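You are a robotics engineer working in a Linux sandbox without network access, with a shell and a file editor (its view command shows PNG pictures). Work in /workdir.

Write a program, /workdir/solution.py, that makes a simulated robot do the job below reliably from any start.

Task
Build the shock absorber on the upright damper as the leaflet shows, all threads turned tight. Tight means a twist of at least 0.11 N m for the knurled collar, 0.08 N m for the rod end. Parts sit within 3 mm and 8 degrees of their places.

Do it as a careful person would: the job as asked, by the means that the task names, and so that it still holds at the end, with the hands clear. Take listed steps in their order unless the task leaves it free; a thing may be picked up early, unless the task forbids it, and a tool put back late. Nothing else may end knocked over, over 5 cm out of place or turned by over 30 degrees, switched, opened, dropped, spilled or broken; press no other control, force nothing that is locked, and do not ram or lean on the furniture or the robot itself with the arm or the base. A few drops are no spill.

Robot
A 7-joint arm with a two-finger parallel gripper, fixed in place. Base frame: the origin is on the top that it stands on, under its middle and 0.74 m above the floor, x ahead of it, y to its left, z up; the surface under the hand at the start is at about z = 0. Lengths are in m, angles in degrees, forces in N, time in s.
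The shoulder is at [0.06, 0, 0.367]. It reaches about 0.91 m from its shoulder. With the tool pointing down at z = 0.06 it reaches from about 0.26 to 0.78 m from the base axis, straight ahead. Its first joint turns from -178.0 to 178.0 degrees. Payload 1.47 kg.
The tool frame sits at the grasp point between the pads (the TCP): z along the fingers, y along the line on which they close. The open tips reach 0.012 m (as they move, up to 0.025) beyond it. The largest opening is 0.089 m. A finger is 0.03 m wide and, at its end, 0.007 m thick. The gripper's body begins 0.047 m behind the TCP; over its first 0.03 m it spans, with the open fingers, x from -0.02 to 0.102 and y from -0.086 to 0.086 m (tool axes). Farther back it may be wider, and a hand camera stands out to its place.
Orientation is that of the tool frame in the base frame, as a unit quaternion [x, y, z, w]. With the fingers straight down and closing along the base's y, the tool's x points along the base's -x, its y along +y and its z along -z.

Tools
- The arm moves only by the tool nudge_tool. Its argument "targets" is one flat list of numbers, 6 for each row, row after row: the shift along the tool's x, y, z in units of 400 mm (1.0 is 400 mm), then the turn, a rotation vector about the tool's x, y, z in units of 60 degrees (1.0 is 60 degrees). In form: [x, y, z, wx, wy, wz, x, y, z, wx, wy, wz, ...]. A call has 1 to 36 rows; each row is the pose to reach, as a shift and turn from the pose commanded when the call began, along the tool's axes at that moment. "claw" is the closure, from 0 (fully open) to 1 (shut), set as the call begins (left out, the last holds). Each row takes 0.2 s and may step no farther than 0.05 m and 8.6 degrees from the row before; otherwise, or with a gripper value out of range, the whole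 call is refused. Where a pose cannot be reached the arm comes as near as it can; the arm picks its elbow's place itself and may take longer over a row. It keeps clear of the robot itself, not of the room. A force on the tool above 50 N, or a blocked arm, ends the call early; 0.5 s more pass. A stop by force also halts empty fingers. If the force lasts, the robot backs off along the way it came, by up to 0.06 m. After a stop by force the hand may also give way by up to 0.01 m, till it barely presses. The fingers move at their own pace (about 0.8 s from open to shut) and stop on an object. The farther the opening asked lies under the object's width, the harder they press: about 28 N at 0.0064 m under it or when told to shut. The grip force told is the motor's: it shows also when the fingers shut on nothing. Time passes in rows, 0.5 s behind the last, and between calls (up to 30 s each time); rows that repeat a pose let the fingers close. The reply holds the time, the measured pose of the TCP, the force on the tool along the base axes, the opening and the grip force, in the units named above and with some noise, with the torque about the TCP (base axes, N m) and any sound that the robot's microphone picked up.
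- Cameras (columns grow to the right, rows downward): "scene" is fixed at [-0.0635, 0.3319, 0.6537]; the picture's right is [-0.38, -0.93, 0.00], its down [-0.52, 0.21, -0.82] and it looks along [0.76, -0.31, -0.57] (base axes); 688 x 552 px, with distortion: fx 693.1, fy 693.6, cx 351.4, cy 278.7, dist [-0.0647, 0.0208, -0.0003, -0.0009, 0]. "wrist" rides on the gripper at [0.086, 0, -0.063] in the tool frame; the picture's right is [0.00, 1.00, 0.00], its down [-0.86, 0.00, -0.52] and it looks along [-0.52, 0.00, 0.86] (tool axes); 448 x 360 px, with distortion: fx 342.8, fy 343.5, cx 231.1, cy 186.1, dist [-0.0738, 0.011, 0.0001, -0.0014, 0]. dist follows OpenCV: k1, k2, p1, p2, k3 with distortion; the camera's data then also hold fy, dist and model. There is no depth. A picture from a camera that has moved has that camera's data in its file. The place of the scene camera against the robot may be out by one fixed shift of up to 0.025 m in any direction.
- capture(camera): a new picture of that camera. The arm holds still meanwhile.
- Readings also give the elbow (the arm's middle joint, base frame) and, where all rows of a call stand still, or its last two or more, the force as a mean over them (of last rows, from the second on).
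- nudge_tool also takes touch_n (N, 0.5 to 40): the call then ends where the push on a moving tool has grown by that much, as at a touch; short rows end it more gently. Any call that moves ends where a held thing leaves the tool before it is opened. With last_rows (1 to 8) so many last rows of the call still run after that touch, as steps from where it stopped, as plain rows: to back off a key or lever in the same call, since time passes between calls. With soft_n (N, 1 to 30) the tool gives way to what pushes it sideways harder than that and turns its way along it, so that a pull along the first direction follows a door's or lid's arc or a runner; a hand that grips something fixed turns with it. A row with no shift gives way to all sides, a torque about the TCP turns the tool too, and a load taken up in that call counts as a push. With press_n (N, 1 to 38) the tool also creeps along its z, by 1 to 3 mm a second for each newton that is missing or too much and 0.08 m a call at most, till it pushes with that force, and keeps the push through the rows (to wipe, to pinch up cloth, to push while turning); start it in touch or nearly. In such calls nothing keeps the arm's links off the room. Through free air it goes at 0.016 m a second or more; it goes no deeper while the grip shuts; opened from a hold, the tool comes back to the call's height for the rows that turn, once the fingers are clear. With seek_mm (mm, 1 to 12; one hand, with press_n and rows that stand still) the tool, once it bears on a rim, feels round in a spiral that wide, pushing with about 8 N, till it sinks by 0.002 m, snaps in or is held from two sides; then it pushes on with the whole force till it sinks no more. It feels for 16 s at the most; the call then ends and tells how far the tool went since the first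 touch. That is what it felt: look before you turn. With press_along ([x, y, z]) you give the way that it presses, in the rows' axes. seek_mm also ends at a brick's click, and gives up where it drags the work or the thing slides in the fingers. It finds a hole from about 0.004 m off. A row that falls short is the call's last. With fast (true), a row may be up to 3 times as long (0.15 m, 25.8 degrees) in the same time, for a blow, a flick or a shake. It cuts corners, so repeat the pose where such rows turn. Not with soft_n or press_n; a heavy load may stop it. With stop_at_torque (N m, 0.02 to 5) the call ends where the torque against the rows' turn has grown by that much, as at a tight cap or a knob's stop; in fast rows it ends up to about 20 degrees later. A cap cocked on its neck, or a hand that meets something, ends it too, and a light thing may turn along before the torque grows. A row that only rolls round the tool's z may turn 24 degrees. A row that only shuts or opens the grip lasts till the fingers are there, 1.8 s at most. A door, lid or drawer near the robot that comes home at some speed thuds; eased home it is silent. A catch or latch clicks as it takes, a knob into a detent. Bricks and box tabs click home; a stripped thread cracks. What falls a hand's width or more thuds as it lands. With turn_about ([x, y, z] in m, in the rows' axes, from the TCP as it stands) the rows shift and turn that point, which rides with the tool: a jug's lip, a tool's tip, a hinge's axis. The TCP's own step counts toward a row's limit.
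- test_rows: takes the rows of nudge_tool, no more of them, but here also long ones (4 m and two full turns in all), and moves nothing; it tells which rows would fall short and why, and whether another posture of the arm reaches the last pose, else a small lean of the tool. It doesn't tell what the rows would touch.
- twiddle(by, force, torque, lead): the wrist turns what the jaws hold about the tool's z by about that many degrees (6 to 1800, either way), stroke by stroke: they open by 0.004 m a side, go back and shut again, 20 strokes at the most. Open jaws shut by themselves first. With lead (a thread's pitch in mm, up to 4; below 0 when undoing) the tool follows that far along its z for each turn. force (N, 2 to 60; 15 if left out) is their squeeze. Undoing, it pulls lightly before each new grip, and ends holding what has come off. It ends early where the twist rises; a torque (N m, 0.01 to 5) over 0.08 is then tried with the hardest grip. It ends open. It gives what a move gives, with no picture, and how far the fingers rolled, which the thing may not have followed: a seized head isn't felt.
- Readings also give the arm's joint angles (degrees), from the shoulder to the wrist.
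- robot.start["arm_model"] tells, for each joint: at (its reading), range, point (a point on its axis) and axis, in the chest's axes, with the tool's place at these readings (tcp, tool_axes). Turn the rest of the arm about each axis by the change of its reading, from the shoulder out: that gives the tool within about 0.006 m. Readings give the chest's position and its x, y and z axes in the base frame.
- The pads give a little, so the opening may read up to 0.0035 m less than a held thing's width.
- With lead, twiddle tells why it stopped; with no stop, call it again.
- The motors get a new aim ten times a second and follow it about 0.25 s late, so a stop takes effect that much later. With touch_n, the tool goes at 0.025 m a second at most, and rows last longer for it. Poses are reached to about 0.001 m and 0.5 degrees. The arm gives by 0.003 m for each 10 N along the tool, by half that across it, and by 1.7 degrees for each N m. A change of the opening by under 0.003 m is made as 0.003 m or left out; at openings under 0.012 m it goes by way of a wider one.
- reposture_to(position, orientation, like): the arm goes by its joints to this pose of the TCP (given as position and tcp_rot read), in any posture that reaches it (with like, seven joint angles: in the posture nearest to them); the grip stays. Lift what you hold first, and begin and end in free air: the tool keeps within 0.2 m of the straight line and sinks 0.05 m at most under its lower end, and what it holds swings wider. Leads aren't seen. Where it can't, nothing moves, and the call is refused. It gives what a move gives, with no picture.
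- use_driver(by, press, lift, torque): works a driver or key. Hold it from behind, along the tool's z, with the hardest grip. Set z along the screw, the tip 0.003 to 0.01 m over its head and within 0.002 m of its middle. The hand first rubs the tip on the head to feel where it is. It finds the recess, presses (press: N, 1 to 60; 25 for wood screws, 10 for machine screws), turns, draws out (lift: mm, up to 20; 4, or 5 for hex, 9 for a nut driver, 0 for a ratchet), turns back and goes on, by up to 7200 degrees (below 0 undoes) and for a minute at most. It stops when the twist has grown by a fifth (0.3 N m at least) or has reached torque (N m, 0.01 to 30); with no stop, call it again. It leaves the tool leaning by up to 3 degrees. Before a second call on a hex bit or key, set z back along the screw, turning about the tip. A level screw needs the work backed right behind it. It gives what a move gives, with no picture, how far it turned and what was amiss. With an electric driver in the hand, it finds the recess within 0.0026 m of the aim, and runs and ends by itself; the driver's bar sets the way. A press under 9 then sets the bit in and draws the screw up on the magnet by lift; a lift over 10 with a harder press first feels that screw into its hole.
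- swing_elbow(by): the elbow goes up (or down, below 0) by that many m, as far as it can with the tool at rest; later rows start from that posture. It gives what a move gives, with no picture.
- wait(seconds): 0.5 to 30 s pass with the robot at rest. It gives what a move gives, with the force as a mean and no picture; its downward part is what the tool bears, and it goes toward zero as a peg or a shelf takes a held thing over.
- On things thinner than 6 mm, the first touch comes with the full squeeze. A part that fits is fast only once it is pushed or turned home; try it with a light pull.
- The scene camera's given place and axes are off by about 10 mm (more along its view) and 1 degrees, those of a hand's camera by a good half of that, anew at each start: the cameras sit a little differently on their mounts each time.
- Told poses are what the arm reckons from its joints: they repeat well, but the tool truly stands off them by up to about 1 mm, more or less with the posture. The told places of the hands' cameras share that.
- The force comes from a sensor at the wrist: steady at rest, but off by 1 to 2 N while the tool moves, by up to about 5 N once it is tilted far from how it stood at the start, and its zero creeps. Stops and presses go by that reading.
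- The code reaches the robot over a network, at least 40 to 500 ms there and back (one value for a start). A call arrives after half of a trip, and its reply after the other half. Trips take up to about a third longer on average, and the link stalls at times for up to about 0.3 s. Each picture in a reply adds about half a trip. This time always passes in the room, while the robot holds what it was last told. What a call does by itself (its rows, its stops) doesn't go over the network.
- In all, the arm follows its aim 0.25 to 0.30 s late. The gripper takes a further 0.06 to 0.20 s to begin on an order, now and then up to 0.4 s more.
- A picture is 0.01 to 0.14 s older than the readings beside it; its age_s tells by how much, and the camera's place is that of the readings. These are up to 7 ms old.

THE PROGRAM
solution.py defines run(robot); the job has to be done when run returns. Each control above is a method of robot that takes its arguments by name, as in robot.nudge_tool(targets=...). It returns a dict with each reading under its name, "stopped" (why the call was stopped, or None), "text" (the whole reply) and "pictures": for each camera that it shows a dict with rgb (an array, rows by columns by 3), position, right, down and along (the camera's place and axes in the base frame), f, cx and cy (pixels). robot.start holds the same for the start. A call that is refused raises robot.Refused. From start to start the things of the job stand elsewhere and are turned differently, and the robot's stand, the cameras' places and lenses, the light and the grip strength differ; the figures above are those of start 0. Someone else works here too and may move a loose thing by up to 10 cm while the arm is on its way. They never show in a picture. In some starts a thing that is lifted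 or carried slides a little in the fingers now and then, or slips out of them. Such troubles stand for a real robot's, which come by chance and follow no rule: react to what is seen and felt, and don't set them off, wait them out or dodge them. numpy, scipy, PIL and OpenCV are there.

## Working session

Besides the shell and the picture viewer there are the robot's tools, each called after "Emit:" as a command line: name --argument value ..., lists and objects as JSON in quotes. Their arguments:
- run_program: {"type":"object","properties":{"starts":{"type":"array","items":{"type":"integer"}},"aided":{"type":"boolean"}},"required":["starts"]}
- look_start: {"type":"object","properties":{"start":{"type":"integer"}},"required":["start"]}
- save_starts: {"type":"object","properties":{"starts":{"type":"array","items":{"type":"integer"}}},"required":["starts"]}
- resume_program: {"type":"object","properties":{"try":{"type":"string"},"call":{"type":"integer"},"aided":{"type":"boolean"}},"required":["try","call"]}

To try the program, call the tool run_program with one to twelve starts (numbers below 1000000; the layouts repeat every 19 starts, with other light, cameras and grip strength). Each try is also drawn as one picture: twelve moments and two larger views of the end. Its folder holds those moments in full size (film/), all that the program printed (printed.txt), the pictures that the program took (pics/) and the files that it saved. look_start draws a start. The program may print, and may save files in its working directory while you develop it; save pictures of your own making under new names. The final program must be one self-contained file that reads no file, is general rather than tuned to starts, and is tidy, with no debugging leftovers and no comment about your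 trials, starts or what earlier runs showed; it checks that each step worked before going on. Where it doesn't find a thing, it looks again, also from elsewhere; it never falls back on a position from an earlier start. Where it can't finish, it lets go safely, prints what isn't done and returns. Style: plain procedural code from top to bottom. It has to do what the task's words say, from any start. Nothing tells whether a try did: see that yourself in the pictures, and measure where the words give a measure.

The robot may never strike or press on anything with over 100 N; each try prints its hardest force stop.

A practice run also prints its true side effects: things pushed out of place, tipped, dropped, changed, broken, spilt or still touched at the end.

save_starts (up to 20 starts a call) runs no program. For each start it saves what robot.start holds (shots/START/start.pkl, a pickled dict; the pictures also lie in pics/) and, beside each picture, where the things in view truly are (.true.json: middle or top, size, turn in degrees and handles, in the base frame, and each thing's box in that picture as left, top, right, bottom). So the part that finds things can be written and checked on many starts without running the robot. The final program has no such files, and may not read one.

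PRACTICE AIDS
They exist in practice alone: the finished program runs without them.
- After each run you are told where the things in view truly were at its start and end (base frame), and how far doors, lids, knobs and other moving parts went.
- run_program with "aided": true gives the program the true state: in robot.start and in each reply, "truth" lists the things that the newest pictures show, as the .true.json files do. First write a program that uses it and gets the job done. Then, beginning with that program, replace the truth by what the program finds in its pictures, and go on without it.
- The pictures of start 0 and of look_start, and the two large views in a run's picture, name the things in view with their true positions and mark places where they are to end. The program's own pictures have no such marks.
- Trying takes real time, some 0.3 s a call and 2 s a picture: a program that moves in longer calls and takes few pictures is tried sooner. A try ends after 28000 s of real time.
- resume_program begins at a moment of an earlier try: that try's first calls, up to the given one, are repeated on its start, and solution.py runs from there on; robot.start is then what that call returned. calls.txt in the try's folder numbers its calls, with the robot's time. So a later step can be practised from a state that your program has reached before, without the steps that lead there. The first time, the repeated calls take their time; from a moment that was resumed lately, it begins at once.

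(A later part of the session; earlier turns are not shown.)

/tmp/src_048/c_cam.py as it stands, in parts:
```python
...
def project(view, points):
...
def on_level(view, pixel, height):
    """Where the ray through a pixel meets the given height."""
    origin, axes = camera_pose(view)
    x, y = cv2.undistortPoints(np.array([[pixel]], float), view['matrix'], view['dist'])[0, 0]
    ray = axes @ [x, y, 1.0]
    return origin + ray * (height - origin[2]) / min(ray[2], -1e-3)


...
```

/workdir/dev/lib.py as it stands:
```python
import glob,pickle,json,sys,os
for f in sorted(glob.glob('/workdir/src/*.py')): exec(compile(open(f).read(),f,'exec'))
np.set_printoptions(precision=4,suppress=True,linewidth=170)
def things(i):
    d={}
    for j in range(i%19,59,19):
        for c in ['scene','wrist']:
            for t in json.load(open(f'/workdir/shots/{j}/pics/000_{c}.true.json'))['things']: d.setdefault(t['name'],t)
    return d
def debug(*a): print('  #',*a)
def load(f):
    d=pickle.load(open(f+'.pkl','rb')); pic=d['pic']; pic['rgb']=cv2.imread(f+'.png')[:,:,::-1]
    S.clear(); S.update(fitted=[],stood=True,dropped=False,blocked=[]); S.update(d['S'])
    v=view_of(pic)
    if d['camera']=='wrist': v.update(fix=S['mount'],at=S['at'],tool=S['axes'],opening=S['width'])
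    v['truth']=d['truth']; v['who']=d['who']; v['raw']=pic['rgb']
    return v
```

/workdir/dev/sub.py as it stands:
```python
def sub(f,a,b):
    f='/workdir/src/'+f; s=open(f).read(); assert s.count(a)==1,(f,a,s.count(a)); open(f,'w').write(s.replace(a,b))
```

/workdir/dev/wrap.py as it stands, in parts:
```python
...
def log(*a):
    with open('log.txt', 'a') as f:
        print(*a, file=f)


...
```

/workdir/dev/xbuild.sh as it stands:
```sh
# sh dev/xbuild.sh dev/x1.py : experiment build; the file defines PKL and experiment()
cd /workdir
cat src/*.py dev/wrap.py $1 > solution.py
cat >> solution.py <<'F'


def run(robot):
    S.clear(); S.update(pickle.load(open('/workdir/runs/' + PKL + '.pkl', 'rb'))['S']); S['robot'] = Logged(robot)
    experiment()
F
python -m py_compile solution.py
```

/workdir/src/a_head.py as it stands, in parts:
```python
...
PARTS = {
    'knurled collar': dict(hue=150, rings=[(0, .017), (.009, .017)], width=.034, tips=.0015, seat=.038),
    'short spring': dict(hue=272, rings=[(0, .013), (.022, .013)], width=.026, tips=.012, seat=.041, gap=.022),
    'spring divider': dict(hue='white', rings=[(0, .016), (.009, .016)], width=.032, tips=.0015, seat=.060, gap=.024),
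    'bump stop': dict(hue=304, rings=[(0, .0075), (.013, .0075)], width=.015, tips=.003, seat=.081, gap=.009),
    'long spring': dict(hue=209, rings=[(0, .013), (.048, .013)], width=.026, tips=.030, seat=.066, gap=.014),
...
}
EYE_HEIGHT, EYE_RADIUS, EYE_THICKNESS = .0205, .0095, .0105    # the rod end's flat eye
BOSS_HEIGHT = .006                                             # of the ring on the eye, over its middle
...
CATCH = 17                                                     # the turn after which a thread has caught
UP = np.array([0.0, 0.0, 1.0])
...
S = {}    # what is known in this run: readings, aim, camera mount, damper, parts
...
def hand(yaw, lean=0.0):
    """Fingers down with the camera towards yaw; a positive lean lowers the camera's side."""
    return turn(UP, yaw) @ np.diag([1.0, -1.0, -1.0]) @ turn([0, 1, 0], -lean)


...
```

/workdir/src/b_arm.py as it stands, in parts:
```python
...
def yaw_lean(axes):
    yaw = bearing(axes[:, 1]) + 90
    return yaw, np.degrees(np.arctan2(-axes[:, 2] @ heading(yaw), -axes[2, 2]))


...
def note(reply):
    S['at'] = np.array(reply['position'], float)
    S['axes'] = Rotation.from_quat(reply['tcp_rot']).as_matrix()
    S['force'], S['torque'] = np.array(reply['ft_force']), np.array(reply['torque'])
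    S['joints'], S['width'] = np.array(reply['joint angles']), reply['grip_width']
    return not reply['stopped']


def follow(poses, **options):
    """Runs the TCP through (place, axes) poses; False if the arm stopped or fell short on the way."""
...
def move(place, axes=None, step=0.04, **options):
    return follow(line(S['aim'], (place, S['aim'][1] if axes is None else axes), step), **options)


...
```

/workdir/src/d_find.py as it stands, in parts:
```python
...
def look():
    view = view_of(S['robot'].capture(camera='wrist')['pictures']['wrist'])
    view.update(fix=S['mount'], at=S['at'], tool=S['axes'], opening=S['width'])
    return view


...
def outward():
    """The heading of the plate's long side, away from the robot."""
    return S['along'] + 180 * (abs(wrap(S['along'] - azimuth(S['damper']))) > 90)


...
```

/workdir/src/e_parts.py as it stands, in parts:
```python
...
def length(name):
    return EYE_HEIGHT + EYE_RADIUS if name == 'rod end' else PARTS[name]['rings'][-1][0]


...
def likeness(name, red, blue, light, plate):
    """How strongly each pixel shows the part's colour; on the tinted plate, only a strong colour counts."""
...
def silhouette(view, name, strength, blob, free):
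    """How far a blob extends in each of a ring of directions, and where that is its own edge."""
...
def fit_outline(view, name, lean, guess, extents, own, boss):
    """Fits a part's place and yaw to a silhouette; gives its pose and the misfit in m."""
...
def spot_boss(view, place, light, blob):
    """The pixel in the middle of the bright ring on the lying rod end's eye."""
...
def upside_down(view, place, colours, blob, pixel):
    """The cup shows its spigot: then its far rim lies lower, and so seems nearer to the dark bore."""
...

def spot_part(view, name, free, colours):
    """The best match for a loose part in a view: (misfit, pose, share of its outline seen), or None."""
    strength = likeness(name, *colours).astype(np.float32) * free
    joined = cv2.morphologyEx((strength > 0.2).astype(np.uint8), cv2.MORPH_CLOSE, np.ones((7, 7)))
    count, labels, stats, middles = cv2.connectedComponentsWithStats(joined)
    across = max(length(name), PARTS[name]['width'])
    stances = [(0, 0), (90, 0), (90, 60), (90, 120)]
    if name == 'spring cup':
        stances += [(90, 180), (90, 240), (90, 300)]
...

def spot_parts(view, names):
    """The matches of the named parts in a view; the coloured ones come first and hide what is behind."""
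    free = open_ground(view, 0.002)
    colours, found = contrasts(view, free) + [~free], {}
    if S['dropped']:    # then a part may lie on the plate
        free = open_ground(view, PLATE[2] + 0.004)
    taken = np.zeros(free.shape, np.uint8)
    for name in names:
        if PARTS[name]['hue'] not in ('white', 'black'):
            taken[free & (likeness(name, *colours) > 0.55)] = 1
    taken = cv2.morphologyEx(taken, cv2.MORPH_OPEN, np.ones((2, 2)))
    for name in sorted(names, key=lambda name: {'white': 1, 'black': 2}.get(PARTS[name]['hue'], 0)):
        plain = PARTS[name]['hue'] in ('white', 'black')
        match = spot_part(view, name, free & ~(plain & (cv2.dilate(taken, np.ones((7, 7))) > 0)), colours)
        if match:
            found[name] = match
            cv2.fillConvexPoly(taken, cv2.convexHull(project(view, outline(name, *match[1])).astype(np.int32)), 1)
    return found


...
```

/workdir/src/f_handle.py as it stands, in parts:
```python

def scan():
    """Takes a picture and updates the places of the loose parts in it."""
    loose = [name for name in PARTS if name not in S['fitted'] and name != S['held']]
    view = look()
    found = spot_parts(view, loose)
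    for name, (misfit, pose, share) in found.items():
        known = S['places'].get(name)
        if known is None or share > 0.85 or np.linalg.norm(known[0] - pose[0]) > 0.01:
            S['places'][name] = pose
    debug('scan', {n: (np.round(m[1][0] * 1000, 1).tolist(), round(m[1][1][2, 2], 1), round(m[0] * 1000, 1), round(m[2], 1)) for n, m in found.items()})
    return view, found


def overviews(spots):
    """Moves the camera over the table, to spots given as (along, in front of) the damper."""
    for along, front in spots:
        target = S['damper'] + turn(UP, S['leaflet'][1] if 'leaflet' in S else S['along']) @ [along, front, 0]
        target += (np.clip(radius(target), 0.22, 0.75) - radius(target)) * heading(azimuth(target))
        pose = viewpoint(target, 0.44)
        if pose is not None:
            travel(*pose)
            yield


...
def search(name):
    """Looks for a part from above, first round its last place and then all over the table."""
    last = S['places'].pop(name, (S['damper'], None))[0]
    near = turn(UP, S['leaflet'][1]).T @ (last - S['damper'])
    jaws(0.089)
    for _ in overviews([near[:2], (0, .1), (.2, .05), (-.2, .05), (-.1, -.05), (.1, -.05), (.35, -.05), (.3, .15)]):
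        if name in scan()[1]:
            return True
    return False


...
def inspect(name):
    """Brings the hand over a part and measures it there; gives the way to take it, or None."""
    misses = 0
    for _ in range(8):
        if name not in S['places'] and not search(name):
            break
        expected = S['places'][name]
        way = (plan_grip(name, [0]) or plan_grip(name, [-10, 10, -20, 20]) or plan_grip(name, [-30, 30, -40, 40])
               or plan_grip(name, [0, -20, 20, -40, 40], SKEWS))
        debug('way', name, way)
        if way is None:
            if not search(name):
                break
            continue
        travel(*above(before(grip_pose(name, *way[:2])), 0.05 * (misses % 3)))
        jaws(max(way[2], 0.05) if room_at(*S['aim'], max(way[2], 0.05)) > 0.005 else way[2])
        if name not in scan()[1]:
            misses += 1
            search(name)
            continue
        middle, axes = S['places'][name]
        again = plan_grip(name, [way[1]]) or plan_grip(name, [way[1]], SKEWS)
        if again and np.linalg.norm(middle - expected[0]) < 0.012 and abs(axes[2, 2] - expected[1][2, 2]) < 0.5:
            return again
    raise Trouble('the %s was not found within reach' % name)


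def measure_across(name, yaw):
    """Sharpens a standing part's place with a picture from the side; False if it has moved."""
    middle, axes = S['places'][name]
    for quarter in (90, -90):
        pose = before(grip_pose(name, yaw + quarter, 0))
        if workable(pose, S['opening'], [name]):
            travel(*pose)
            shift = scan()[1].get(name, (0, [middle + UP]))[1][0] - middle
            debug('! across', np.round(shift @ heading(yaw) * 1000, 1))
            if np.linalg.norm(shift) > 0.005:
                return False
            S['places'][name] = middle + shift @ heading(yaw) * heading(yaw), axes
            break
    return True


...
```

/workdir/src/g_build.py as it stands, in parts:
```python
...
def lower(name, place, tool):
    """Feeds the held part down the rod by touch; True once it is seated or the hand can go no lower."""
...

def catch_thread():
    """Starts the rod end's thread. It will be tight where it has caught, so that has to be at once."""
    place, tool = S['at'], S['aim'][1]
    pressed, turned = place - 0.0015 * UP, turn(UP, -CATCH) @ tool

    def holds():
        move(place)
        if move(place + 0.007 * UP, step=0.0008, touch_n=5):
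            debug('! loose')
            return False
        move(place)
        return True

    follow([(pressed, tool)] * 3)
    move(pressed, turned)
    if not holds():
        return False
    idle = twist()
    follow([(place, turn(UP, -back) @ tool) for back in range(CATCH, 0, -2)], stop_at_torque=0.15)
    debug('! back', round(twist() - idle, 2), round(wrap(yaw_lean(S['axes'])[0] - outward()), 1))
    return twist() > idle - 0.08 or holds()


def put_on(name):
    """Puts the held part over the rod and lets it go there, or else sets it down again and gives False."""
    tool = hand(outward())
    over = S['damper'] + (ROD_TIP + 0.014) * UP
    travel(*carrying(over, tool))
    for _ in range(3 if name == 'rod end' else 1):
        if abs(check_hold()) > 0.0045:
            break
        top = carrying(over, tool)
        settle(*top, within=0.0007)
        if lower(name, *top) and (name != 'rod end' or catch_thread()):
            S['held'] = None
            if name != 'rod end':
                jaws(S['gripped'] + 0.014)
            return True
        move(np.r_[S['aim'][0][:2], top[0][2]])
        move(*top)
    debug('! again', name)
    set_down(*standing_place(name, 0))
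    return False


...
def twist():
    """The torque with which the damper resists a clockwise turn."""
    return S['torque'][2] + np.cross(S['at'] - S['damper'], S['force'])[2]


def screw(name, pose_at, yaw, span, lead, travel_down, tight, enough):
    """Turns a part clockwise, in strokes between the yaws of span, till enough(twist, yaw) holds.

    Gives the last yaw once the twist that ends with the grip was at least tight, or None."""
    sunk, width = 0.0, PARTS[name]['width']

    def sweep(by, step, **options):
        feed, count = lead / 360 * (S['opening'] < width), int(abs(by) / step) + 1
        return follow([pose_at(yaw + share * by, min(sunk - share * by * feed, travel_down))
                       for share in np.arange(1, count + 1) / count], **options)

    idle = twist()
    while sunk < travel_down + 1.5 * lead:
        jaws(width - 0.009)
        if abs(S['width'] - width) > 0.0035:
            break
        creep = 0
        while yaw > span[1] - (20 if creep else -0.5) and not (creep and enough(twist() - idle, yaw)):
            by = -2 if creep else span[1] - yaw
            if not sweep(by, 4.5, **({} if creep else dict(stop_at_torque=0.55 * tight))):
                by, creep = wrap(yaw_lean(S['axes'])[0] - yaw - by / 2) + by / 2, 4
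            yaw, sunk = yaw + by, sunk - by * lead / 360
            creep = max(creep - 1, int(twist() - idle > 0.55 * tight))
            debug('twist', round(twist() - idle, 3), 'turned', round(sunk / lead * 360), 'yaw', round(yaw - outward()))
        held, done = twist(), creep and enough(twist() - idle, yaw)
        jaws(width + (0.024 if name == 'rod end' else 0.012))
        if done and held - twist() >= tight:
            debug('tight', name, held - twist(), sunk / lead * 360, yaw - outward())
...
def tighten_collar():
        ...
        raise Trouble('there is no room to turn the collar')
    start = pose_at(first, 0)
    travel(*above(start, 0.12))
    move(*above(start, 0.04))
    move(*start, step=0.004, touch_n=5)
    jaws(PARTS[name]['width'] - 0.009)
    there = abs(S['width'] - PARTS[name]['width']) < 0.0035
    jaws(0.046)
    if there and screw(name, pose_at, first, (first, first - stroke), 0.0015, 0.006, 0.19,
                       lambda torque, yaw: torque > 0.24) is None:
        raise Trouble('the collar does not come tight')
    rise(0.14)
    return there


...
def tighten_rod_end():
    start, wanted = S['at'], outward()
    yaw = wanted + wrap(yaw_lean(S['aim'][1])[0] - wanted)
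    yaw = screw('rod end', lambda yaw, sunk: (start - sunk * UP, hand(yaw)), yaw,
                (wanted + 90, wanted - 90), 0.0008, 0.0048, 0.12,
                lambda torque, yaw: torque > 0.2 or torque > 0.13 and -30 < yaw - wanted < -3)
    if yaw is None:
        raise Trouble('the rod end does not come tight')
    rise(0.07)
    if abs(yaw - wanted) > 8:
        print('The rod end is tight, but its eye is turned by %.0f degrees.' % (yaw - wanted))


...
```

View /tmp/m.png

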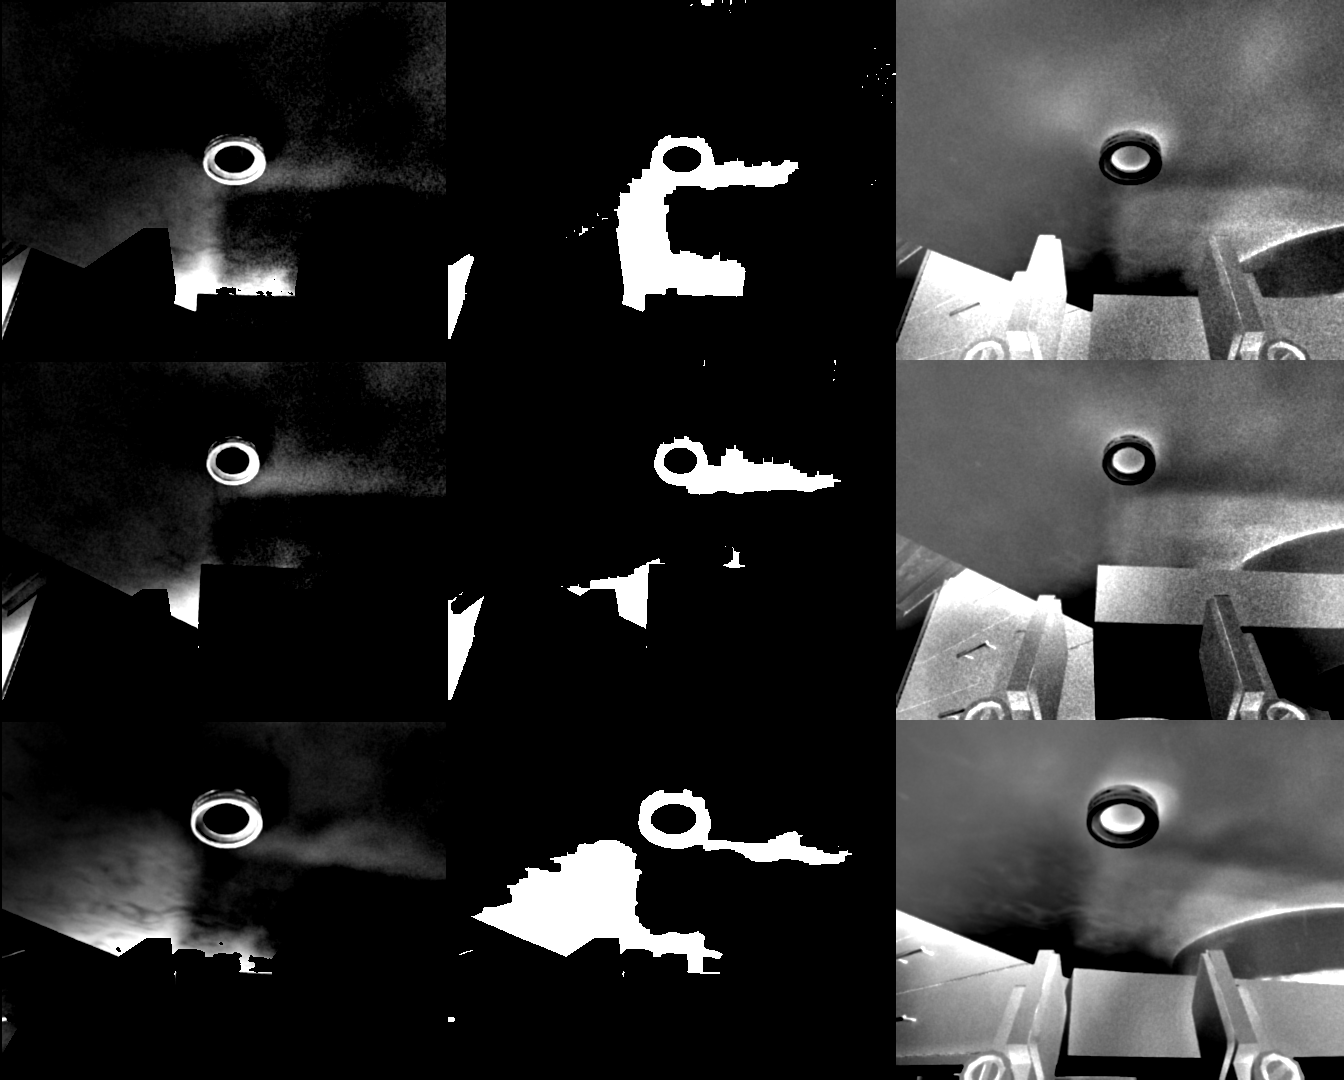

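```bash
cd /workdir && python - <<'EOF'
exec(open('dev/sub.py').read())
s=open('src/e_parts.py').read()
a=s.index('def spot_part(view'); b=s.index('def spot_parts(view')
s=s[:a]+'''def patches(view, name, strength, level):
    """The patches that have a part's colour and size: their pixels, their place and a pixel's size there."""
    joined = cv2.morphologyEx((strength > level).astype(np.uint8), cv2.MORPH_CLOSE, np.ones((7, 7)))
    count, labels, stats, middles = cv2.connectedComponentsWithStats(joined)
    for k in range(1, count):
        place = on_level(view, middles[k], length(name) / 2 if name != 'rod end' else 0.006)
        pixel = np.linalg.norm(place - view['origin']) / view['matrix'][0, 0]
        size = stats[k, 2:4].max() * pixel / max(length(name), PARTS[name]['width'])
        if 0.4 < size < 2.2 and np.linalg.norm(place - S['damper']) < 0.55:
            blob = (labels == k) & (strength > level)
            if np.percentile(strength[blob], 75) > 0.3:
                yield blob, place, pixel


def spot_part(view, name, free, colours):
    """The best match for a loose part in a view: (misfit, pose, share of its outline seen), or None."""
    strength = likeness(name, *colours).astype(np.float32) * free
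    stances = [(0, 0), (90, 0), (90, 60), (90, 120)]
    if name == 'spring cup':
        stances += [(90, 180), (90, 240), (90, 300)]
    if name == 'rod end':
        stances = [(0, 0), (0, 90), (94, 0), (94, 90), (94, 180), (94, 270)]
    best = None
    for level in (0.2, 0.35, 0.5):    # the higher levels part it from the edge of a shadow
        for blob, place, pixel in patches(view, name, strength, level):
            extents, own = silhouette(view, name, strength, blob, free)
            for lean, yaw in stances if own.mean() > 0.6 else ():
                boss = spot_boss(view, place, colours[2], blob) if lean == 94 else None
                if name == 'spring cup' and lean == 0 and S['dropped']:
                    lean = 180 * upside_down(view, place, colours, blob, pixel)
                pose, misfit = fit_outline(view, name, lean, np.r_[place[:2], yaw], extents, own, boss)
                misfit += 0.001 * (1 - own.mean())
                unlikely = 0.3 * pixel * (lean == 90) + 0.001 * (lean == 0 and name == 'rod end' and not S['stood'])
                if misfit < 0.0012 + 0.7 * pixel and (best is None or misfit + unlikely < best[0]):
                    best = misfit + unlikely, pose, own.mean()
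        if best is not None and best[0] < 0.0008:
            break
    return best


'''+s[b:]
open('src/e_parts.py','w').write(s)
sub('f_handle.py','''            misses += 1
            search(name)
            continue
''','''            misses += 1
            if not search(name) or misses < 3:    # at last, the place as seen from high up has to do
                continue
''')
EOF
cat > dev/t27.py <<'EOF'
# offline regression of all parts in scan/survey pictures: misses, errors, false matches
exec(open('dev/lib.py').read())
from multiprocessing import Pool
import time
def job(f):
    p=pickle.load(open(f,'rb')); s=p['S']
    if p['camera']!='wrist' or not ('scan' in p['who'] or 'survey' in p['who']) or not p['truth']: return []
    v=load(f[:-4]); loose=[n for n in PARTS if n not in S['fitted'] and n!=S['held']]
    g=sorted(glob.glob(os.path.dirname(f)+'/*.pkl'))[-1]; l=pickle.load(open(g,'rb'))['S'].get('leaflet')
    if l is None: return []
    S['leaflet']=l
    found=spot_parts(v,loose); out=[]
    for n in loose:
        t=p['truth'].get(n); m=found.get(n)
        if not t:
            if m: out.append((f[5:-4],n,'false',round(m[0]*1000,1),np.round(m[1][0],2).tolist()))
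            continue
        c=np.array(t['centre']); q=project(v,c); d=np.linalg.norm(c-v['origin']); hover=d<0.30 and np.linalg.norm((c-v['at'])[:2])<0.05
        if m:
            e=np.linalg.norm((m[1][0]-c)[:2])*1000
            if e>12: out.append((f[5:-4],n,'false',round(m[0]*1000,1),round(e)))
            elif (abs(m[1][1][2,2])<.5)!=(45<t['tilt']<135): out.append((f[5:-4],n,'stance'+'H'*int(hover),round(m[0]*1000,1),round(e)))
            else: out.append((f[5:-4],n,'hover' if hover else 'far',m[0]*1000,e))
        elif hover: out.append((f[5:-4],n,'miss',0,0))
    return out
fs=sorted(f for g in sys.argv[1:] for f in glob.glob('runs/'+g+'/*.pkl'))
R=sum(Pool(2).map(job,fs,chunksize=20),[])
for k in ('hover','far'):
    print(k,{n[-6:]:(len(e),round(float(np.percentile(e,90)),1),round(float(max(e)),1)) for n in PARTS for e in [[x[4] for x in R if x[1]==n and x[2]==k]] if e})
for k in ('miss','false','stanceH','stance'):
    r=[(x[0],x[1][-6:],float(x[3]),x[4]) for x in R if x[2]==k]; print(k,len(r),r[:14])
EOF
time python dev/t27.py '047*' '048*' '049*' '030_start6'
```

```text
hover {'collar': (40, 1.6, 1.9), 'spring': (38, 1.7, 2.0), 'ivider': (46, 1.8, 2.6), 'p stop': (40, 1.6, 2.4), 'ng cup': (39, 1.6, 2.1), 'od end': (134, 1.9, 2.7)}
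far {'collar': (68, 5.5, 7.6), 'spring': (121, 3.7, 6.9), 'ivider': (121, 6.0, 9.6), 'p stop': (114, 4.3, 7.8), 'ng cup': (119, 3.8, 7.0), 'od end': (140, 3.8, 6.8)}
miss 32 [('047_start43/017', 'collar', 0.0, 0), ('047_start48/017', 'collar', 0.0, 0), ('047_start49/017', 'collar', 0.0, 0), ('047_start50/017', 'collar', 0.0, 0), ('047_start51/017', 'collar', 0.0, 0), ('047_start52/017', 'collar', 0.0, 0), ('047_start53/017', 'collar', 0.0, 0), ('047_start54/017', 'collar', 0.0, 0), ('047_start55/024', 'collar', 0.0, 0), ('047_start56/017', 'collar', 0.0, 0), ('047_start57/017', 'collar', 0.0, 0), ('047_start58/019', 'collar', 0.0, 0), ('048_start1001/017', 'collar', 0.0, 0), ('048_start1002/017', 'collar', 0.0, 0)]
false 4 [('047_start52/013', 'od end', 2.2, 361), ('047_start55/024', 'od end', 1.7, 268), ('049_start1013/021', 'od end', 1.6, 290), ('049_start1013/033', 'od end', 1.2, 330)]
stanceH 0 []
stance 12 [('030_start6/012', 'ivider', 0.9, 8), ('030_start6/022', 'ivider', 0.8, 7), ('030_start6/024', 'od end', 1.9, 4), ('047_start51/011', 'ivider', 1.0, 6), ('047_start57/014', 'ng cup', 1.3, 5), ('048_start1004/011', 'ivider', 0.9, 5), ('048_start1005/017', 'ivider', 0.9, 5), ('049_start1007/014', 'ng cup', 1.4, 8), ('049_start1009/012', 'od end', 1.6, 4), ('049_start1011/022', 'ivider', 0.8, 4), ('049_start1013/034', 'od end', 2.4, 8), ('049_start1013/036', 'od end', 2.3, 4)]
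real	4m8.321s
user	7m47.620s
sys	0m12.278s
```

```bash
cd /workdir && python - <<'EOF'
exec(open('dev/sub.py').read())
s=open('src/f_handle.py').read()
a=s.index('def scan():'); b=s.index('def overviews(')
s=s[:a]+'''def scan():
    """Takes a picture and updates the places of the loose parts; gives the poses seen in it."""
    loose, seen = [name for name in PARTS if name not in S['fitted'] and name != S['held']], {}
    for name, (misfit, pose, share) in spot_parts(look(), loose).items():
        moved = np.linalg.norm(S['places'].get(name, pose)[0] - pose[0])
        if moved < 0.12 or misfit < 0.001:
            seen[name] = pose
            if name not in S['places'] or share > 0.85 or moved > 0.01:
                S['places'][name] = pose
    debug('scan', {n[-6:]: (np.round(m[0] * 1000, 1).tolist(), round(float(m[1][2, 2]), 1)) for n, m in seen.items()})
    return seen


'''+s[b:]
s=s.replace("scan()[1].get(name, (0, [middle + UP]))[1][0]","scan().get(name, [middle + UP])[0]").replace("scan()[1]","scan()")
open('src/f_handle.py','w').write(s)
EOF
grep -n "scan()" src/*.py; sed -i "s/elif hover: out/elif hover and not 'tighten' in p['who']: out/" dev/t27.py
cat > dev/x1.py <<'EOF'

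PKL = '049_start34/%s'


def experiment():
    S['aim'] = S['at'], S['axes']
    r = S['robot']
    note(r.wait(seconds=0.5)); S['aim'] = S['at'], S['axes']; place = S['at']
    print('start', np.round(S['at'] * 1000, 1), S['force'], S['torque'], yaw_lean(S['axes']))
    for up in (0.001, 0.002, 0.003, 0.004, 0.005):
        follow([(place + up * UP, S['aim'][1])] * 4)
        print(up, np.round(S['at'] * 1000, 1), S['force'], S['torque'], S['width'])
    look()
EOF
n=$(ls runs/049_start34/*.pkl | tail -1); echo $n; sed -i "s#049_start34/%s#049_start34/$(basename $n .pkl)#" dev/x1.py; sh dev/xbuild.sh dev/x1.py
```

```text
src/f_handle.py:3:def scan():
src/f_handle.py:45:        if name in scan():
src/f_handle.py:130:        if name not in scan():
src/f_handle.py:148:            shift = scan().get(name, [middle + UP])[0] - middle
src/g_build.py:171:    scan()
runs/049_start34/046.pkl
```

Emit:
resume_program --try "runs/049_start34" --call 318 --aided true

```text
start 34: the program ran to its end; ended at 658 s after 7 calls; force stops 0; side effects: shock end is still touched; picture: runs/050_start34/film.png
truly, at the start (base frame, m): short spring middle [0.611, -0.468, 0.011], turned 16.0 degrees; spring divider middle [0.356, -0.254, 0.005], turned 118.0 degrees; bump stop middle [0.391, -0.181, 0.007], turned -51.0 degrees; long spring middle [0.382, -0.445, 0.024], turned -30.0 degrees; spring cup middle [0.467, -0.256, 0.006], turned -143.0 degrees; knurled collar middle [0.239, -0.247, 0.005], turned 54.0 degrees; rod end middle [0.163, -0.196, 0.006], turned -58.0 degrees
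truly, at the end (base frame, m): short spring middle [0.315, -0.343, 0.052], turned 8.0 degrees; spring divider middle [0.315, -0.343, 0.065], turned 122.0 degrees; bump stop middle [0.315, -0.343, 0.088], turned -67.0 degrees; long spring middle [0.314, -0.342, 0.09], turned -22.0 degrees; spring cup middle [0.314, -0.343, 0.116], turned -155.0 degrees; knurled collar middle [0.315, -0.343, 0.037], turned 86.0 degrees; rod end middle [0.315, -0.343, 0.148], turned -54.0 degrees; leaflet middle [0.156, -0.473, 0.133], turned 135.0 degrees
start [ 315.1 -343.3  166.6] [ 0.2 -0.2  0.5] [ 0.08 -0.06 -0.21] (np.float64(-54.614393516245656), np.float64(-0.5088542917367795))
0.001 [ 315.2 -343.5  168.1] [-0.5 -0.3  0.5] [ 0.04 -0.06  0.  ] 0.01
0.002 [ 315.4 -343.5  169.1] [-0.2  0.  -0.3] [-0.01 -0.03  0.  ] 0.01
0.003 [ 315.3 -343.4  169.9] [-0.3 -0.1 -0.1] [ 0.01 -0.05  0.  ] 0.01
0.004 [ 315.1 -343.5  171.1] [-0.1 -0.4 -0.1] [ 0.05 -0.01  0.01] 0.01
0.005 [ 315.1 -343.5  171.9] [ 0.  -0.2 -0.4] [0.02 0.01 0.  ] 0.01
```

```bash
cd /workdir && python - <<'EOF'
exec(open('dev/sub.py').read())
sub('g_build.py','''    def holds():
        move(place)
        if move(place + 0.007 * UP, step=0.0008, touch_n=5):''','''    def holds():
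        if move(place + 0.007 * UP, step=0.0008, touch_n=5):''')
sub('g_build.py','''    move(pressed, turned)
    if not holds():''','''    move(pressed, turned)
    move(place)
    if not holds():''')
sub('g_build.py','''    return twist() > idle - 0.08 or holds()
''','''    if twist() < idle - 0.08:    # it has caught late; turned back this far, a steady pull frees it
        follow([(place + 0.0015 * UP, S['aim'][1])] * 4)
        return holds() and move(place, turned)
    return True
''')
sub('a_head.py','''EYE_HEIGHT, EYE_RADIUS''','''# The threads: pitch and depth (m), the twist at which the turning slows down, and the least that counts as tight.
THREADS = {'knurled collar': (.0015, .006, .105, .19), 'rod end': (.0008, .0048, .066, .09)}
EYE_HEIGHT, EYE_RADIUS''')
sub('g_build.py','''def screw(name, pose_at, yaw, span, lead, travel_down, tight, enough):
    """Turns a part clockwise, in strokes between the yaws of span, till enough(twist, yaw) holds.

    Gives the last yaw once the twist that ends with the grip was at least tight, or None."""
    sunk, width = 0.0, PARTS[name]['width']
''','''def screw(name, pose_at, yaw, span, enough):
    """Turns a part clockwise, in strokes between the yaws of span, till enough(twist, yaw) holds.

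    Gives the last yaw if the twist that ends with the grip shows it to be tight, or else None."""
    lead, depth, rising, tight = THREADS[name]
    sunk, width = 0.0, PARTS[name]['width']
''')
s=open('src/g_build.py').read()
s=s.replace('travel_down','depth').replace('0.55 * tight','rising')
open('src/g_build.py','w').write(s)
sub('g_build.py','''(first, first - stroke), 0.0015, 0.006, 0.19,
                       lambda torque, yaw: torque > 0.24) is None:''','''(first, first - stroke), lambda torque, yaw: torque > 0.24) is None:''')
sub('g_build.py','''hand(yaw)), yaw,
                (wanted + 90, wanted - 90), 0.0008, 0.0048, 0.12,
                lambda torque, yaw: torque > 0.2 or torque > 0.13 and -30 < yaw - wanted < -3)''','''hand(yaw)), yaw, (wanted + 90, wanted - 90),
                lambda torque, yaw: torque > 0.2 or torque > 0.095 and -30 < yaw - wanted < -4.5)''')
EOF
cat > dev/x1.py <<'EOF'

PKL = '049_start34/046'


def experiment():
    note(S['robot'].wait(seconds=0.5)); S['aim'] = S['at'], S['axes']
    S['held'] = 'rod end'
    if 'FORCE' in globals():
        move(S['at'], hand(outward() - CATCH)); S['held'] = None
        return tighten_rod_end()
    place = S['at']
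    follow([(place + 0.0015 * UP, S['aim'][1])] * 4)
    print('free', move(place + 0.007 * UP, step=0.0008, touch_n=5))
    move(place + 0.015 * UP)
    print(put_on('rod end'))
    tighten_rod_end()
EOF
python - <<'EOF'
import pickle
p=pickle.load(open('/workdir/runs/049_start34/046.pkl','rb')); print(p['who'],p['call'],p['S']['held'])
EOF
sh dev/xbuild.sh dev/x1.py
```

```text
look<check_hold<put_on<fit 304 rod end
```

Emit:
resume_program --try "runs/049_start34" --call 318 --aided true

```text
start 34: the program ran to its end; ended at 889 s after 85 calls; force stops 0; side effects: none; picture: runs/051_start34/film.png
truly, at the start (base frame, m): short spring middle [0.611, -0.468, 0.011], turned 16.0 degrees; spring divider middle [0.356, -0.254, 0.005], turned 118.0 degrees; bump stop middle [0.391, -0.181, 0.007], turned -51.0 degrees; long spring middle [0.382, -0.445, 0.024], turned -30.0 degrees; spring cup middle [0.467, -0.256, 0.006], turned -143.0 degrees; knurled collar middle [0.239, -0.247, 0.005], turned 54.0 degrees; rod end middle [0.163, -0.196, 0.006], turned -58.0 degrees
truly, at the end (base frame, m): short spring middle [0.315, -0.343, 0.052], turned 8.0 degrees; spring divider middle [0.315, -0.343, 0.065], turned 122.0 degrees; long spring middle [0.314, -0.342, 0.09], turned -22.0 degrees; spring cup middle [0.314, -0.343, 0.116], turned -155.0 degrees; knurled collar middle [0.315, -0.343, 0.037], turned 86.0 degrees; rod end middle [0.315, -0.343, 0.138], turned -51.0 degrees; leaflet middle [0.156, -0.473, 0.133], turned 135.0 degrees
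free True
True
```

```bash
cd /workdir && sed -E 's/ j \[.*\]//; s/<tighten_rod_end//; s/<put_on//; s/<experiment//' runs/051_start34/log.txt | cut -c1-160 > /tmp/l.txt; head -34 /tmp/l.txt; tail -14 /tmp/l.txt
```

```text
c1 t650 wai 0 experiment {'seconds': 0.5} p [ 315.1 -343.3  166.6] yl -54.6 -0.5 e [  0.5  -0.3 -15.7] F [0.2, -0.2, 0.5] T [0.08, -0.06, -0.21] w 0.0104  
c2 t651 nud 4 experiment  p [ 315.2 -343.5  168.1] yl -53.7 -0.6 e [ 0.1 -0.2  0. ] F [-0.5, -0.3, 0.5] T [0.04, -0.06, 0.0] w 0.01  
c3 t654 nud 7 move {'touch_n': 5} p [ 315.1 -343.3  173.4] yl -54.3 -0.6 e [ 0.   0.  -0.2] F [-0.5, -0.3, 0.0] T [0.03, -0.08, 0.0] w 0.01  
c4 t654 nud 1 move  p [ 314.8 -343.2  181.8] yl -54.3 -0.6 e [-0.3  0.1  0.2] F [-0.3, -0.5, 0.3] T [0.05, -0.04, 0.0] w 0.01  
c5 t656 nud 2 travel  p [ 314.2 -343.3  182.2] yl -44.9 -0.3 e [-0.4 -0.3 -0.1] F [-0.2, -0.3, 0.0] T [0.03, -0.02, 0.01] w 0.01  
c6 PIC 000 wrist look<check_hold TRUE in hand [-0.5 -0.1 24.2] tilt 0 yaw -45.0
  # ! slide rod end 1.0
c7 t657 nud 1 move<settle  p [ 314.9 -343.   183.3] yl -44.9 0.4 e [ 0.3  0.  -0. ] F [-0.2, -0.1, 0.1] T [0.01, -0.03, 0.0] w 0.01  
c8 t658 nud 1 move<lower  p [ 311.8 -345.9  183.3] yl -44.9 0.4 e [ 0.4  0.3 -0. ] F [-0.2, -0.2, -0.2] T [0.02, -0.01, 0.0] w 0.01  
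c9 t660 nud 6 move<touch_down<lower {'touch_n': 3} p [ 311.9 -345.7  168.9] yl -44.9 0.4 e [0.5 0.5 6.5] F [-0.1, -0.1, 1.1] T [0.07, 0.01, 0.02] w 0.01 STOP st
  # depth rod end 0.1296
c10 t661 nud 1 move<rise<lower  p [ 311.6 -345.6  173.7] yl -44.9 0.4 e [-0.3  0.1 -0.2] F [-0.4, 0.0, 0.1] T [-0.02, -0.06, 0.0] w 0.01  
c11 t662 nud 1 move<lower  p [ 314.6 -342.8  173.7] yl -44.9 0.4 e [-0.   0.2 -0.2] F [-0.6, -0.4, 0.0] T [0.04, -0.08, 0.0] w 0.01  
c12 t663 nud 3 move<touch_down<lower {'touch_n': 3} p [ 315.1 -343.4  166.9] yl -44.8 0.3 e [ 0.5 -0.4  4.5] F [0.1, 0.1, 0.7] T [0.02, -0.04, -0.01] w 0.01 STO
  # depth rod end 0.1276 [ 0.6 -0.1] True
c13 t665 nud 3 catch_thread  p [ 315.  -343.4  166.9] yl -44.8 0.0 e [-0.1  0.   1.5] F [2.3, 0.1, 2.5] T [0.02, -0.08, 0.01] w 0.01  
c14 t666 nud 3 move<catch_thread  p [ 314.8 -343.3  166.9] yl -62.0 -0.1 e [-0.3  0.1  1.5] F [2.9, -0.5, 2.4] T [0.08, -0.01, 0.02] w 0.01  
c15 t667 nud 1 move<catch_thread  p [ 314.8 -343.3  166.9] yl -62.0 -0.1 e [-0.3  0.1  0. ] F [3.7, -1.5, -0.1] T [0.07, -0.05, 0.02] w 0.01  
c16 t668 nud 9 move<holds<catch_thread {'touch_n': 5} p [ 314.9 -343.3  166.9] yl -62.0 0.0 e [-0.2  0.1 -7. ] F [1.6, -1.0, 0.5] T [0.09, -0.01, 0.02] w 0.01 S
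c17 t669 nud 1 move<holds<catch_thread  p [ 314.9 -343.3  166.9] yl -62.0 0.1 e [-0.2  0.1  0. ] F [0.9, -1.0, 0.3] T [0.09, 0.01, 0.01] w 0.01  
c18 t673 nud 9 catch_thread {'stop_at_torque': 0.15} p [ 314.7 -343.2  167. ] yl -45.9 0.1 e [-0.4  0.2  0.1] F [0.6, -0.3, 0.1] T [0.01, -0.07, 0.0] w 0.01  
  # ! back -0.01 -0.8
c19 t674 nud 3 jaws<screw {'claw': 0.983} p [ 314.7 -343.2  167. ] yl -45.9 0.1 e [-0.4  0.2  0.1] F [0.0, -0.2, -0.1] T [0.01, -0.04, 0.0] w 0.01  
c20 t680 nud 20 sweep<screw {'stop_at_torque': 0.066} p [ 314.9 -343.2  167. ] yl 224.8 0.3 e [0.2 0.  0.2] F [2.9, -1.8, -0.9] T [-0.01, -0.12, 0.02] w 0.01  
  # twist 0.02 turned 89 yaw -90
c21 t682 nud 3 jaws<screw {'claw': 0.612} p [ 314.1 -343.1  166.9] yl 224.8 -0.1 e [-0.6  0.1  0.1] F [-0.3, -0.2, -0.1] T [0.01, -0.05, 0.0] w 0.034  
c22 t685 nud 10 sweep<screw  p [ 314.1 -343.2  166.9] yl 44.9 0.1 e [-0.6  0.   0.1] F [-0.1, -0.4, 0.4] T [0.06, -0.01, -0.01] w 0.034  
c23 t686 nud 3 jaws<screw {'claw': 0.983} p [ 314.7 -343.4  167.1] yl 44.8 0.0 e [ 0.  -0.2  0.3] F [1.5, -2.0, -0.2] T [0.02, -0.07, 0.02] w 0.01  
c24 t695 nud 36 sweep<screw {'stop_at_torque': 0.066} p [ 315.1 -342.9  166.7] yl 246.7 -0.1 e [0.4 0.3 0.2] F [2.8, -2.0, -0.4] T [0.02, -0.18, 0.02] w 0.01  
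c25 t697 nud 5 sweep<screw {'stop_at_torque': 0.066} p [ 315.3 -342.9  166.6] yl 224.9 -0.1 e [0.6 0.3 0.2] F [2.8, -1.9, 0.1] T [-0.04, -0.22, 0.01] w 0.01  
  # twist 0.018 turned 269 yaw -90
c26 t699 nud 3 jaws<screw {'claw': 0.612} p [ 314.2 -342.7  166.4] yl 224.9 -0.1 e [-0.5  0.5 -0. ] F [-0.2, -0.2, 0.1] T [0.0, -0.04, 0.0] w 0.034  
c27 t701 nud 10 sweep<screw  p [ 314.1 -342.9  166.2] yl 45.0 0.2 e [-0.6  0.3 -0.2] F [-0.4, -0.6, 0.4] T [0.08, -0.06, 0.01] w 0.034  
c28 t703 nud 3 jaws<screw {'claw': 0.983} p [ 314.6 -343.5  166.6] yl 44.8 0.3 e [-0.1 -0.3  0.2] F [1.3, -2.1, 0.0] T [-0.02, -0.1, -0.02] w 0.01  
c78 t878 nud 3 jaws<screw {'claw': 0.983} p [ 314.6 -343.5  162.3] yl 44.8 0.2 e [-0.1 -0.3 -0.1] F [1.1, -1.6, 0.1] T [-0.05, -0.06, -0.01] w 0.01  
c79 t882 nud 36 sweep<screw {'stop_at_torque': 0.066} p [ 314.6 -343.   162.1] yl -43.4 0.0 e [-0.1  0.2 -0.1] F [0.8, 0.0, 0.2] T [-0.03, -0.01, -0.06] w 0.01 
  # twist -0.05 turned 2158 yaw 2
c80 t884 nud 1 sweep<screw  p [ 314.6 -343.   162.1] yl -45.0 0.0 e [-0.1  0.2 -0.1] F [0.2, -0.2, 0.1] T [-0.01, -0.01, 0.07] w 0.01  
  # twist 0.08 turned 2160 yaw 0
c81 t884 nud 1 sweep<screw  p [ 314.6 -343.   162.1] yl -47.0 0.2 e [-0.1  0.2 -0.1] F [0.1, 0.1, 0.5] T [-0.04, -0.01, 0.09] w 0.01  
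  # twist 0.1 turned 2162 yaw -2
c82 t885 nud 1 sweep<screw  p [ 314.9 -343.1  162.1] yl -49.0 0.0 e [ 0.2  0.1 -0.1] F [-0.3, -0.2, 0.1] T [0.01, -0.07, 0.1] w 0.01  
  # twist 0.11 turned 2164 yaw -4
c83 t886 nud 1 sweep<screw  p [ 314.9 -343.1  162.1] yl -50.9 0.0 e [ 0.2  0.1 -0.1] F [-0.5, -0.2, 0.3] T [-0.01, -0.07, 0.12] w 0.01  
  # twist 0.13 turned 2166 yaw -6
c84 t888 nud 3 jaws<screw {'claw': 0.612} p [ 314.9 -343.1  162. ] yl -51.4 0.0 e [ 0.2  0.1 -0.2] F [-0.4, -0.1, -0.1] T [-0.01, -0.05, 0.0] w 0.034  
  # tight rod end 0.12002063166717479 2165.6598476029026 -6.3339689789750935
c85 t889 nud 2 move<rise  p [ 314.5 -343.5  232.5] yl -51.4 0.0 e [-0.2 -0.3  0.3] F [-0.6, -0.4, 0.3] T [0.02, -0.11, 0.0] w 0.034  
```

```bash
cd /workdir && cat > dev/t28.py <<'EOF'
import glob,re,numpy as np,sys
for d in sorted(x for g in sys.argv[1:] for x in glob.glob('runs/'+g)):
    L=open(d+'/log.txt').read().split('\n')
    k=[i for i,l in enumerate(L) if ' catch_thread' in l]
    if not k: continue
    k=k[0]; V=lambda l,key:np.array(re.search(' '+key+r' \[(.*?)\]',l)[1].replace(',',' ').split(),float)
    td=[l for l in L[:k] if 'touch_down' in l]; dep=[l for l in L[:k] if '# depth rod' in l]
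    n=len(dep); tip=V(td[-n],'p')[2]; t=td[-1]
    ramp=[l.split() for l in L[k:] if '# twist' in l and int(l.split()[4])>2100]
    print(d[5:].ljust(14),n,'sink %.1f %.1f %.1f'%tuple(tip-V(x,'p')[2] for x in (t,L[k],L[k+1])),'F',V(t,'F'),V(L[k],'F'),V(L[k+1],'F'),dep[-1].split('[')[1].split(']')[0],'ramp',ramp and ramp[0][6])
EOF
python dev/t28.py '04[6789]*' '051*' | sed -E 's/ +/ /g'
```

```text
046_start26 2 sink 2.2 2.3 2.3 F [-0.4 -0.4 0.3] [-0.8 -0.9 2.6] [-1.2 -1. 2.6] -0.2 -0.3 ramp 18
046_start37 2 sink 1.8 1.8 1.9 F [ 0.6 -0.7 -0.1] [ 1.2 -2.5 0.9] [ 2. -2.5 0.9] 0.4 0.1 ramp 16
046_start38 2 sink 2.2 2.2 2.3 F [-0.1 0.4 0. ] [-1.7 0.6 2.6] [-1.2 0.4 2.6] -0.6 0.4 ramp 18
046_start39 2 sink 2.0 2.0 2.0 F [-0.7 -0.9 -0.2] [-2.5 -3.7 2.7] [-3.1 -1.8 2. ] -0.3 -0. ramp 19
046_start40 2 sink 1.6 1.6 1.8 F [ 2.4 0.2 -0.7] [1.2 0.4 2. ] [1.5 0.8 1.9] 1.4 0.1 ramp 16
046_start41 2 sink 2.1 2.1 2.2 F [ 1.2 0. -0.3] [ 0.1 -1.1 2.6] [ 2.4 -1.6 2.4] 0.3 -0.1 ramp 19
046_start42 2 sink 1.9 1.9 1.9 F [0.5 0.5 0.4] [-0.7 1.5 3.6] [-0.5 1.5 3.9] -0.4 -0.1 ramp 17
046_start44 2 sink 1.7 1.7 1.8 F [-0.1 0. 0.7] [-1. -1.4 3.3] [-1. -0.8 3. ] -0.1 0.1 ramp 15
046_start45 2 sink 2.4 2.4 2.4 F [-0.2 0.2 0.5] [-0.5 -0.4 2.6] [-0.5 -0.7 2.6] -0.2 -0.1 ramp 18
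046_start46 2 sink 2.2 2.2 2.2 F [0.1 0.4 0.7] [-0.8 1.5 3.6] [-1. 1. 3.7] -0.1 -0.1 ramp 16
046_start47 2 sink 1.9 1.9 1.9 F [0.7 0.9 0.7] [ 2.6 -0.1 2.4] [ 1.1 -0.5 3.1] -0. -0.1 ramp 18
047_start43 2 sink 1.9 1.9 1.9 F [0.2 0.3 0.2] [-0.9 1.1 2.6] [-1.2 0.7 3.2] 0.3 -0.2 ramp 18
047_start48 2 sink 1.9 1.9 2.0 F [-0.1 0.4 0.5] [-0.8 0.3 2.5] [-2.1 1.2 3.4] -0.7 0.1 ramp 16
047_start49 2 sink 2.2 2.2 2.2 F [-0.2 -0.3 0.3] [-1.1 -0.4 2.7] [-1.4 -0.1 2.9] -0.6 0.1 ramp 16
047_start50 2 sink 2.1 2.1 2.1 F [-0.2 -0.5 0.5] [0. 0.8 3. ] [-0.7 0.9 3. ] -0.5 -0. ramp 18
047_start51 2 sink 1.9 1.9 2.0 F [ 0.1 -0.3 0.3] [-0.8 -1. 2.7] [-0.6 -1.9 2.8] 0.8 -0.1 ramp 18
047_start52 2 sink 2.0 2.0 2.0 F [-0.7 -0.3 0.4] [-1.8 0.5 3. ] [-1.3 0.5 2.8] -0.8 -0.3 ramp 17
047_start53 2 sink 2.0 2.0 2.0 F [-0.2 -0.8 0.1] [-0.4 -3.2 1.9] [-0.6 -1.3 3.3] -0.5 -0.1 ramp 17
047_start54 2 sink 2.0 2.0 2.0 F [ 0. -0.2 0.7] [ 1.9 -1.7 2.4] [ 0.1 -1.2 2.6] 0. -0.1 ramp 16
047_start55 2 sink 2.2 2.2 2.2 F [ 0.1 -0.1 0.4] [-0.5 -0.8 2.7] [-0.6 -0.7 2.7] -0.2 -0. ramp 16
047_start56 2 sink 2.2 2.1 2.2 F [-0.8 0.9 1. ] [-1.2 1.6 3.3] [-1.2 4. 4.5] -0.9 0. ramp 15
047_start57 2 sink 2.2 2.2 2.2 F [-0.3 -0.4 1.3] [ 1.7 -2.3 2.5] [ 0.4 -3.7 3.4] 0.3 0.1 ramp 17
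047_start58 2 sink 2.3 2.3 2.3 F [0.8 1.2 0.5] [-0.1 0.2 2.7] [2.2 0.7 2.3] 0.5 -0.3 ramp 16
048_start1001 2 sink 2.1 2.1 2.1 F [ 0.3 -0.3 -0.2] [-0.6 -1.4 2.3] [-0.4 -1.1 2.3] -0.5 -0.2 ramp 15
048_start1002 2 sink 1.9 1.9 1.9 F [-0.7 0. 1.1] [-3. 0.3 3.8] [-1.2 0.7 3.4] -0.2 0.4 ramp 20
048_start1003 2 sink 1.9 1.9 2.0 F [-0.2 0. 0.2] [-2.5 0.2 2.6] [-2.3 2.5 4.1] -0.5 0.2 ramp 16
048_start1004 2 sink 2.0 2.1 2.1 F [-0.3 -0.2 0. ] [-0.6 -0.4 2.3] [-0.9 -0.4 2.7] -0.7 -0. ramp 21
048_start1005 2 sink 2.2 2.2 2.2 F [ 0.2 -0.2 0.5] [-0.7 -1. 2.7] [-1.3 -0.8 2.9] -0. 0.1 ramp 19
048_start52 2 sink 1.9 1.9 1.9 F [-0.9 -0.1 0.9] [-1.4 0.7 3.2] [-1.1 0.9 3. ] -0.6 0.1 ramp 16
048_start56 2 sink 2.0 2.0 2.0 F [-0.3 0.5 1.1] [-1.2 1.5 3.1] [-1.3 -2.2 1.8] 0.7 -0. ramp 17
049_start1006 2 sink 2.1 2.1 2.1 F [-0.1 0. 0.1] [ 0.8 -2.1 1.2] [ 1.2 -2.4 1.5] 0.4 0.3 ramp 19
049_start1007 2 sink 2.0 2.0 2.0 F [-0.1 1.2 0.1] [-3.3 0.9 3. ] [-3.5 1.3 2.8] -0.4 -0.2 ramp 18
049_start1008 2 sink 2.2 2.3 2.3 F [-0.2 -0.5 0.7] [-0.8 -1.7 2.9] [-0.5 1.2 1.9] 0.1 -0.1 ramp 15
049_start1009 2 sink 1.9 1.9 2.0 F [1. 0.1 0.1] [-0.3 0. 2.7] [-0.3 -0.3 2.7] 0.2 -0.2 ramp 17
049_start1010 2 sink 1.8 1.8 2.1 F [ 0.3 -0.2 0.1] [-1.7 -2.8 3.6] [-1.8 -3. 3.6] -1. 0.2 ramp 16
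049_start1011 2 sink 2.1 2.0 2.3 F [ 1.2 -1.6 -3.9] [-0.1 -1.9 -0.3] [ 0.4 -3.1 1.5] 0.7 -0.2 ramp 1
049_start1012 2 sink 1.9 1.9 1.9 F [ 0.1 -0.4 0.7] [-0.7 0.7 3.2] [-1.2 0.8 3.6] 0. -0. ramp 16
049_start1019 2 sink 2.2 2.1 2.2 F [ 0.7 0.6 -0.2] [0.5 1.8 2.1] [0.3 1.7 2.3] 0.4 0.2 ramp 20
049_start1022 2 sink 1.9 1.9 1.9 F [ 0.9 0.2 -0.6] [-0.3 1.7 2.8] [-0.1 1.5 2.4] -0.2 -0. ramp 16
049_start1024 2 sink 2.0 2.0 2.1 F [-0.1 0.3 0.7] [-1. -0.7 2.9] [-0.6 -0.4 3.1] 0.1 0.1 ramp 15
049_start34 2 sink 1.8 1.5 1.6 F [ 1.9 -2.5 -4.7] [ 2.6 -1.2 -0.3] [ 3.6 -1.3 -1.5] 0.6 0.1 ramp 3
051_start34 2 sink 2.0 2.0 2.0 F [0.1 0.1 0.7] [2.3 0.1 2.5] [ 2.9 -0.5 2.4] 0.6 -0.1 ramp 2
```

```bash
cd /workdir && python - <<'EOF'
exec(open('dev/sub.py').read())
sub('g_build.py','''def catch_thread():''','''def catch_thread(unloaded):''')
sub('g_build.py','''    follow([(pressed, tool)] * 3)
    move(pressed, turned)''','''    for _ in range(4):    # after a stop the arm may be aiming higher than it stands
        S['aim'] = max(S['aim'], (pressed + 0.0008 * UP, tool), key=lambda pose: pose[0][2])
        follow([(pressed, tool)] * 3)
        if S['force'][2] > unloaded[2] + 2:
            break
    move(pressed, turned)''')
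sub('g_build.py','''        if lower(name, *top) and (name != 'rod end' or catch_thread()):''','''        unloaded = S['force']
        if lower(name, *top) and (name != 'rod end' or catch_thread(unloaded)):''')
sub('g_build.py','''-30 < yaw - wanted < -4.5''','''-30 < yaw - wanted < -3.5''')
EOF
cat > dev/x1.py <<'EOF'

PKL = '049_start34/046'


def experiment():
    r = S['robot']; note(r.robot.start if hasattr(r, 'robot') else r.start); S['aim'] = S['at'], S['axes']
    S['held'] = 'rod end'
    print(catch_thread(np.zeros(3)))
    S['held'] = None
    tighten_rod_end()
EOF
sed -n 1,25p dev/wrap.py; sh dev/xbuild.sh dev/x1.py
```

```text
import pickle, sys, time, traceback
np.set_printoptions(precision=4, suppress=True, linewidth=220)
DEV = dict(n=0, truth={}, t=0, calls=0)


def log(*a):
    with open('log.txt', 'a') as f:
        print(*a, file=f)


def debug(*a):
    log('  #', *a)


class Logged:
    def __init__(self, robot):
        self.r, self.start, self.Refused = robot, robot.start, robot.Refused
        self.take(robot.start)

    def take(self, reply):
        t = reply.get('truth')
        t = t['things'] if isinstance(t, dict) else t
        DEV['now'] = {x['name']: x for x in t or []}
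```

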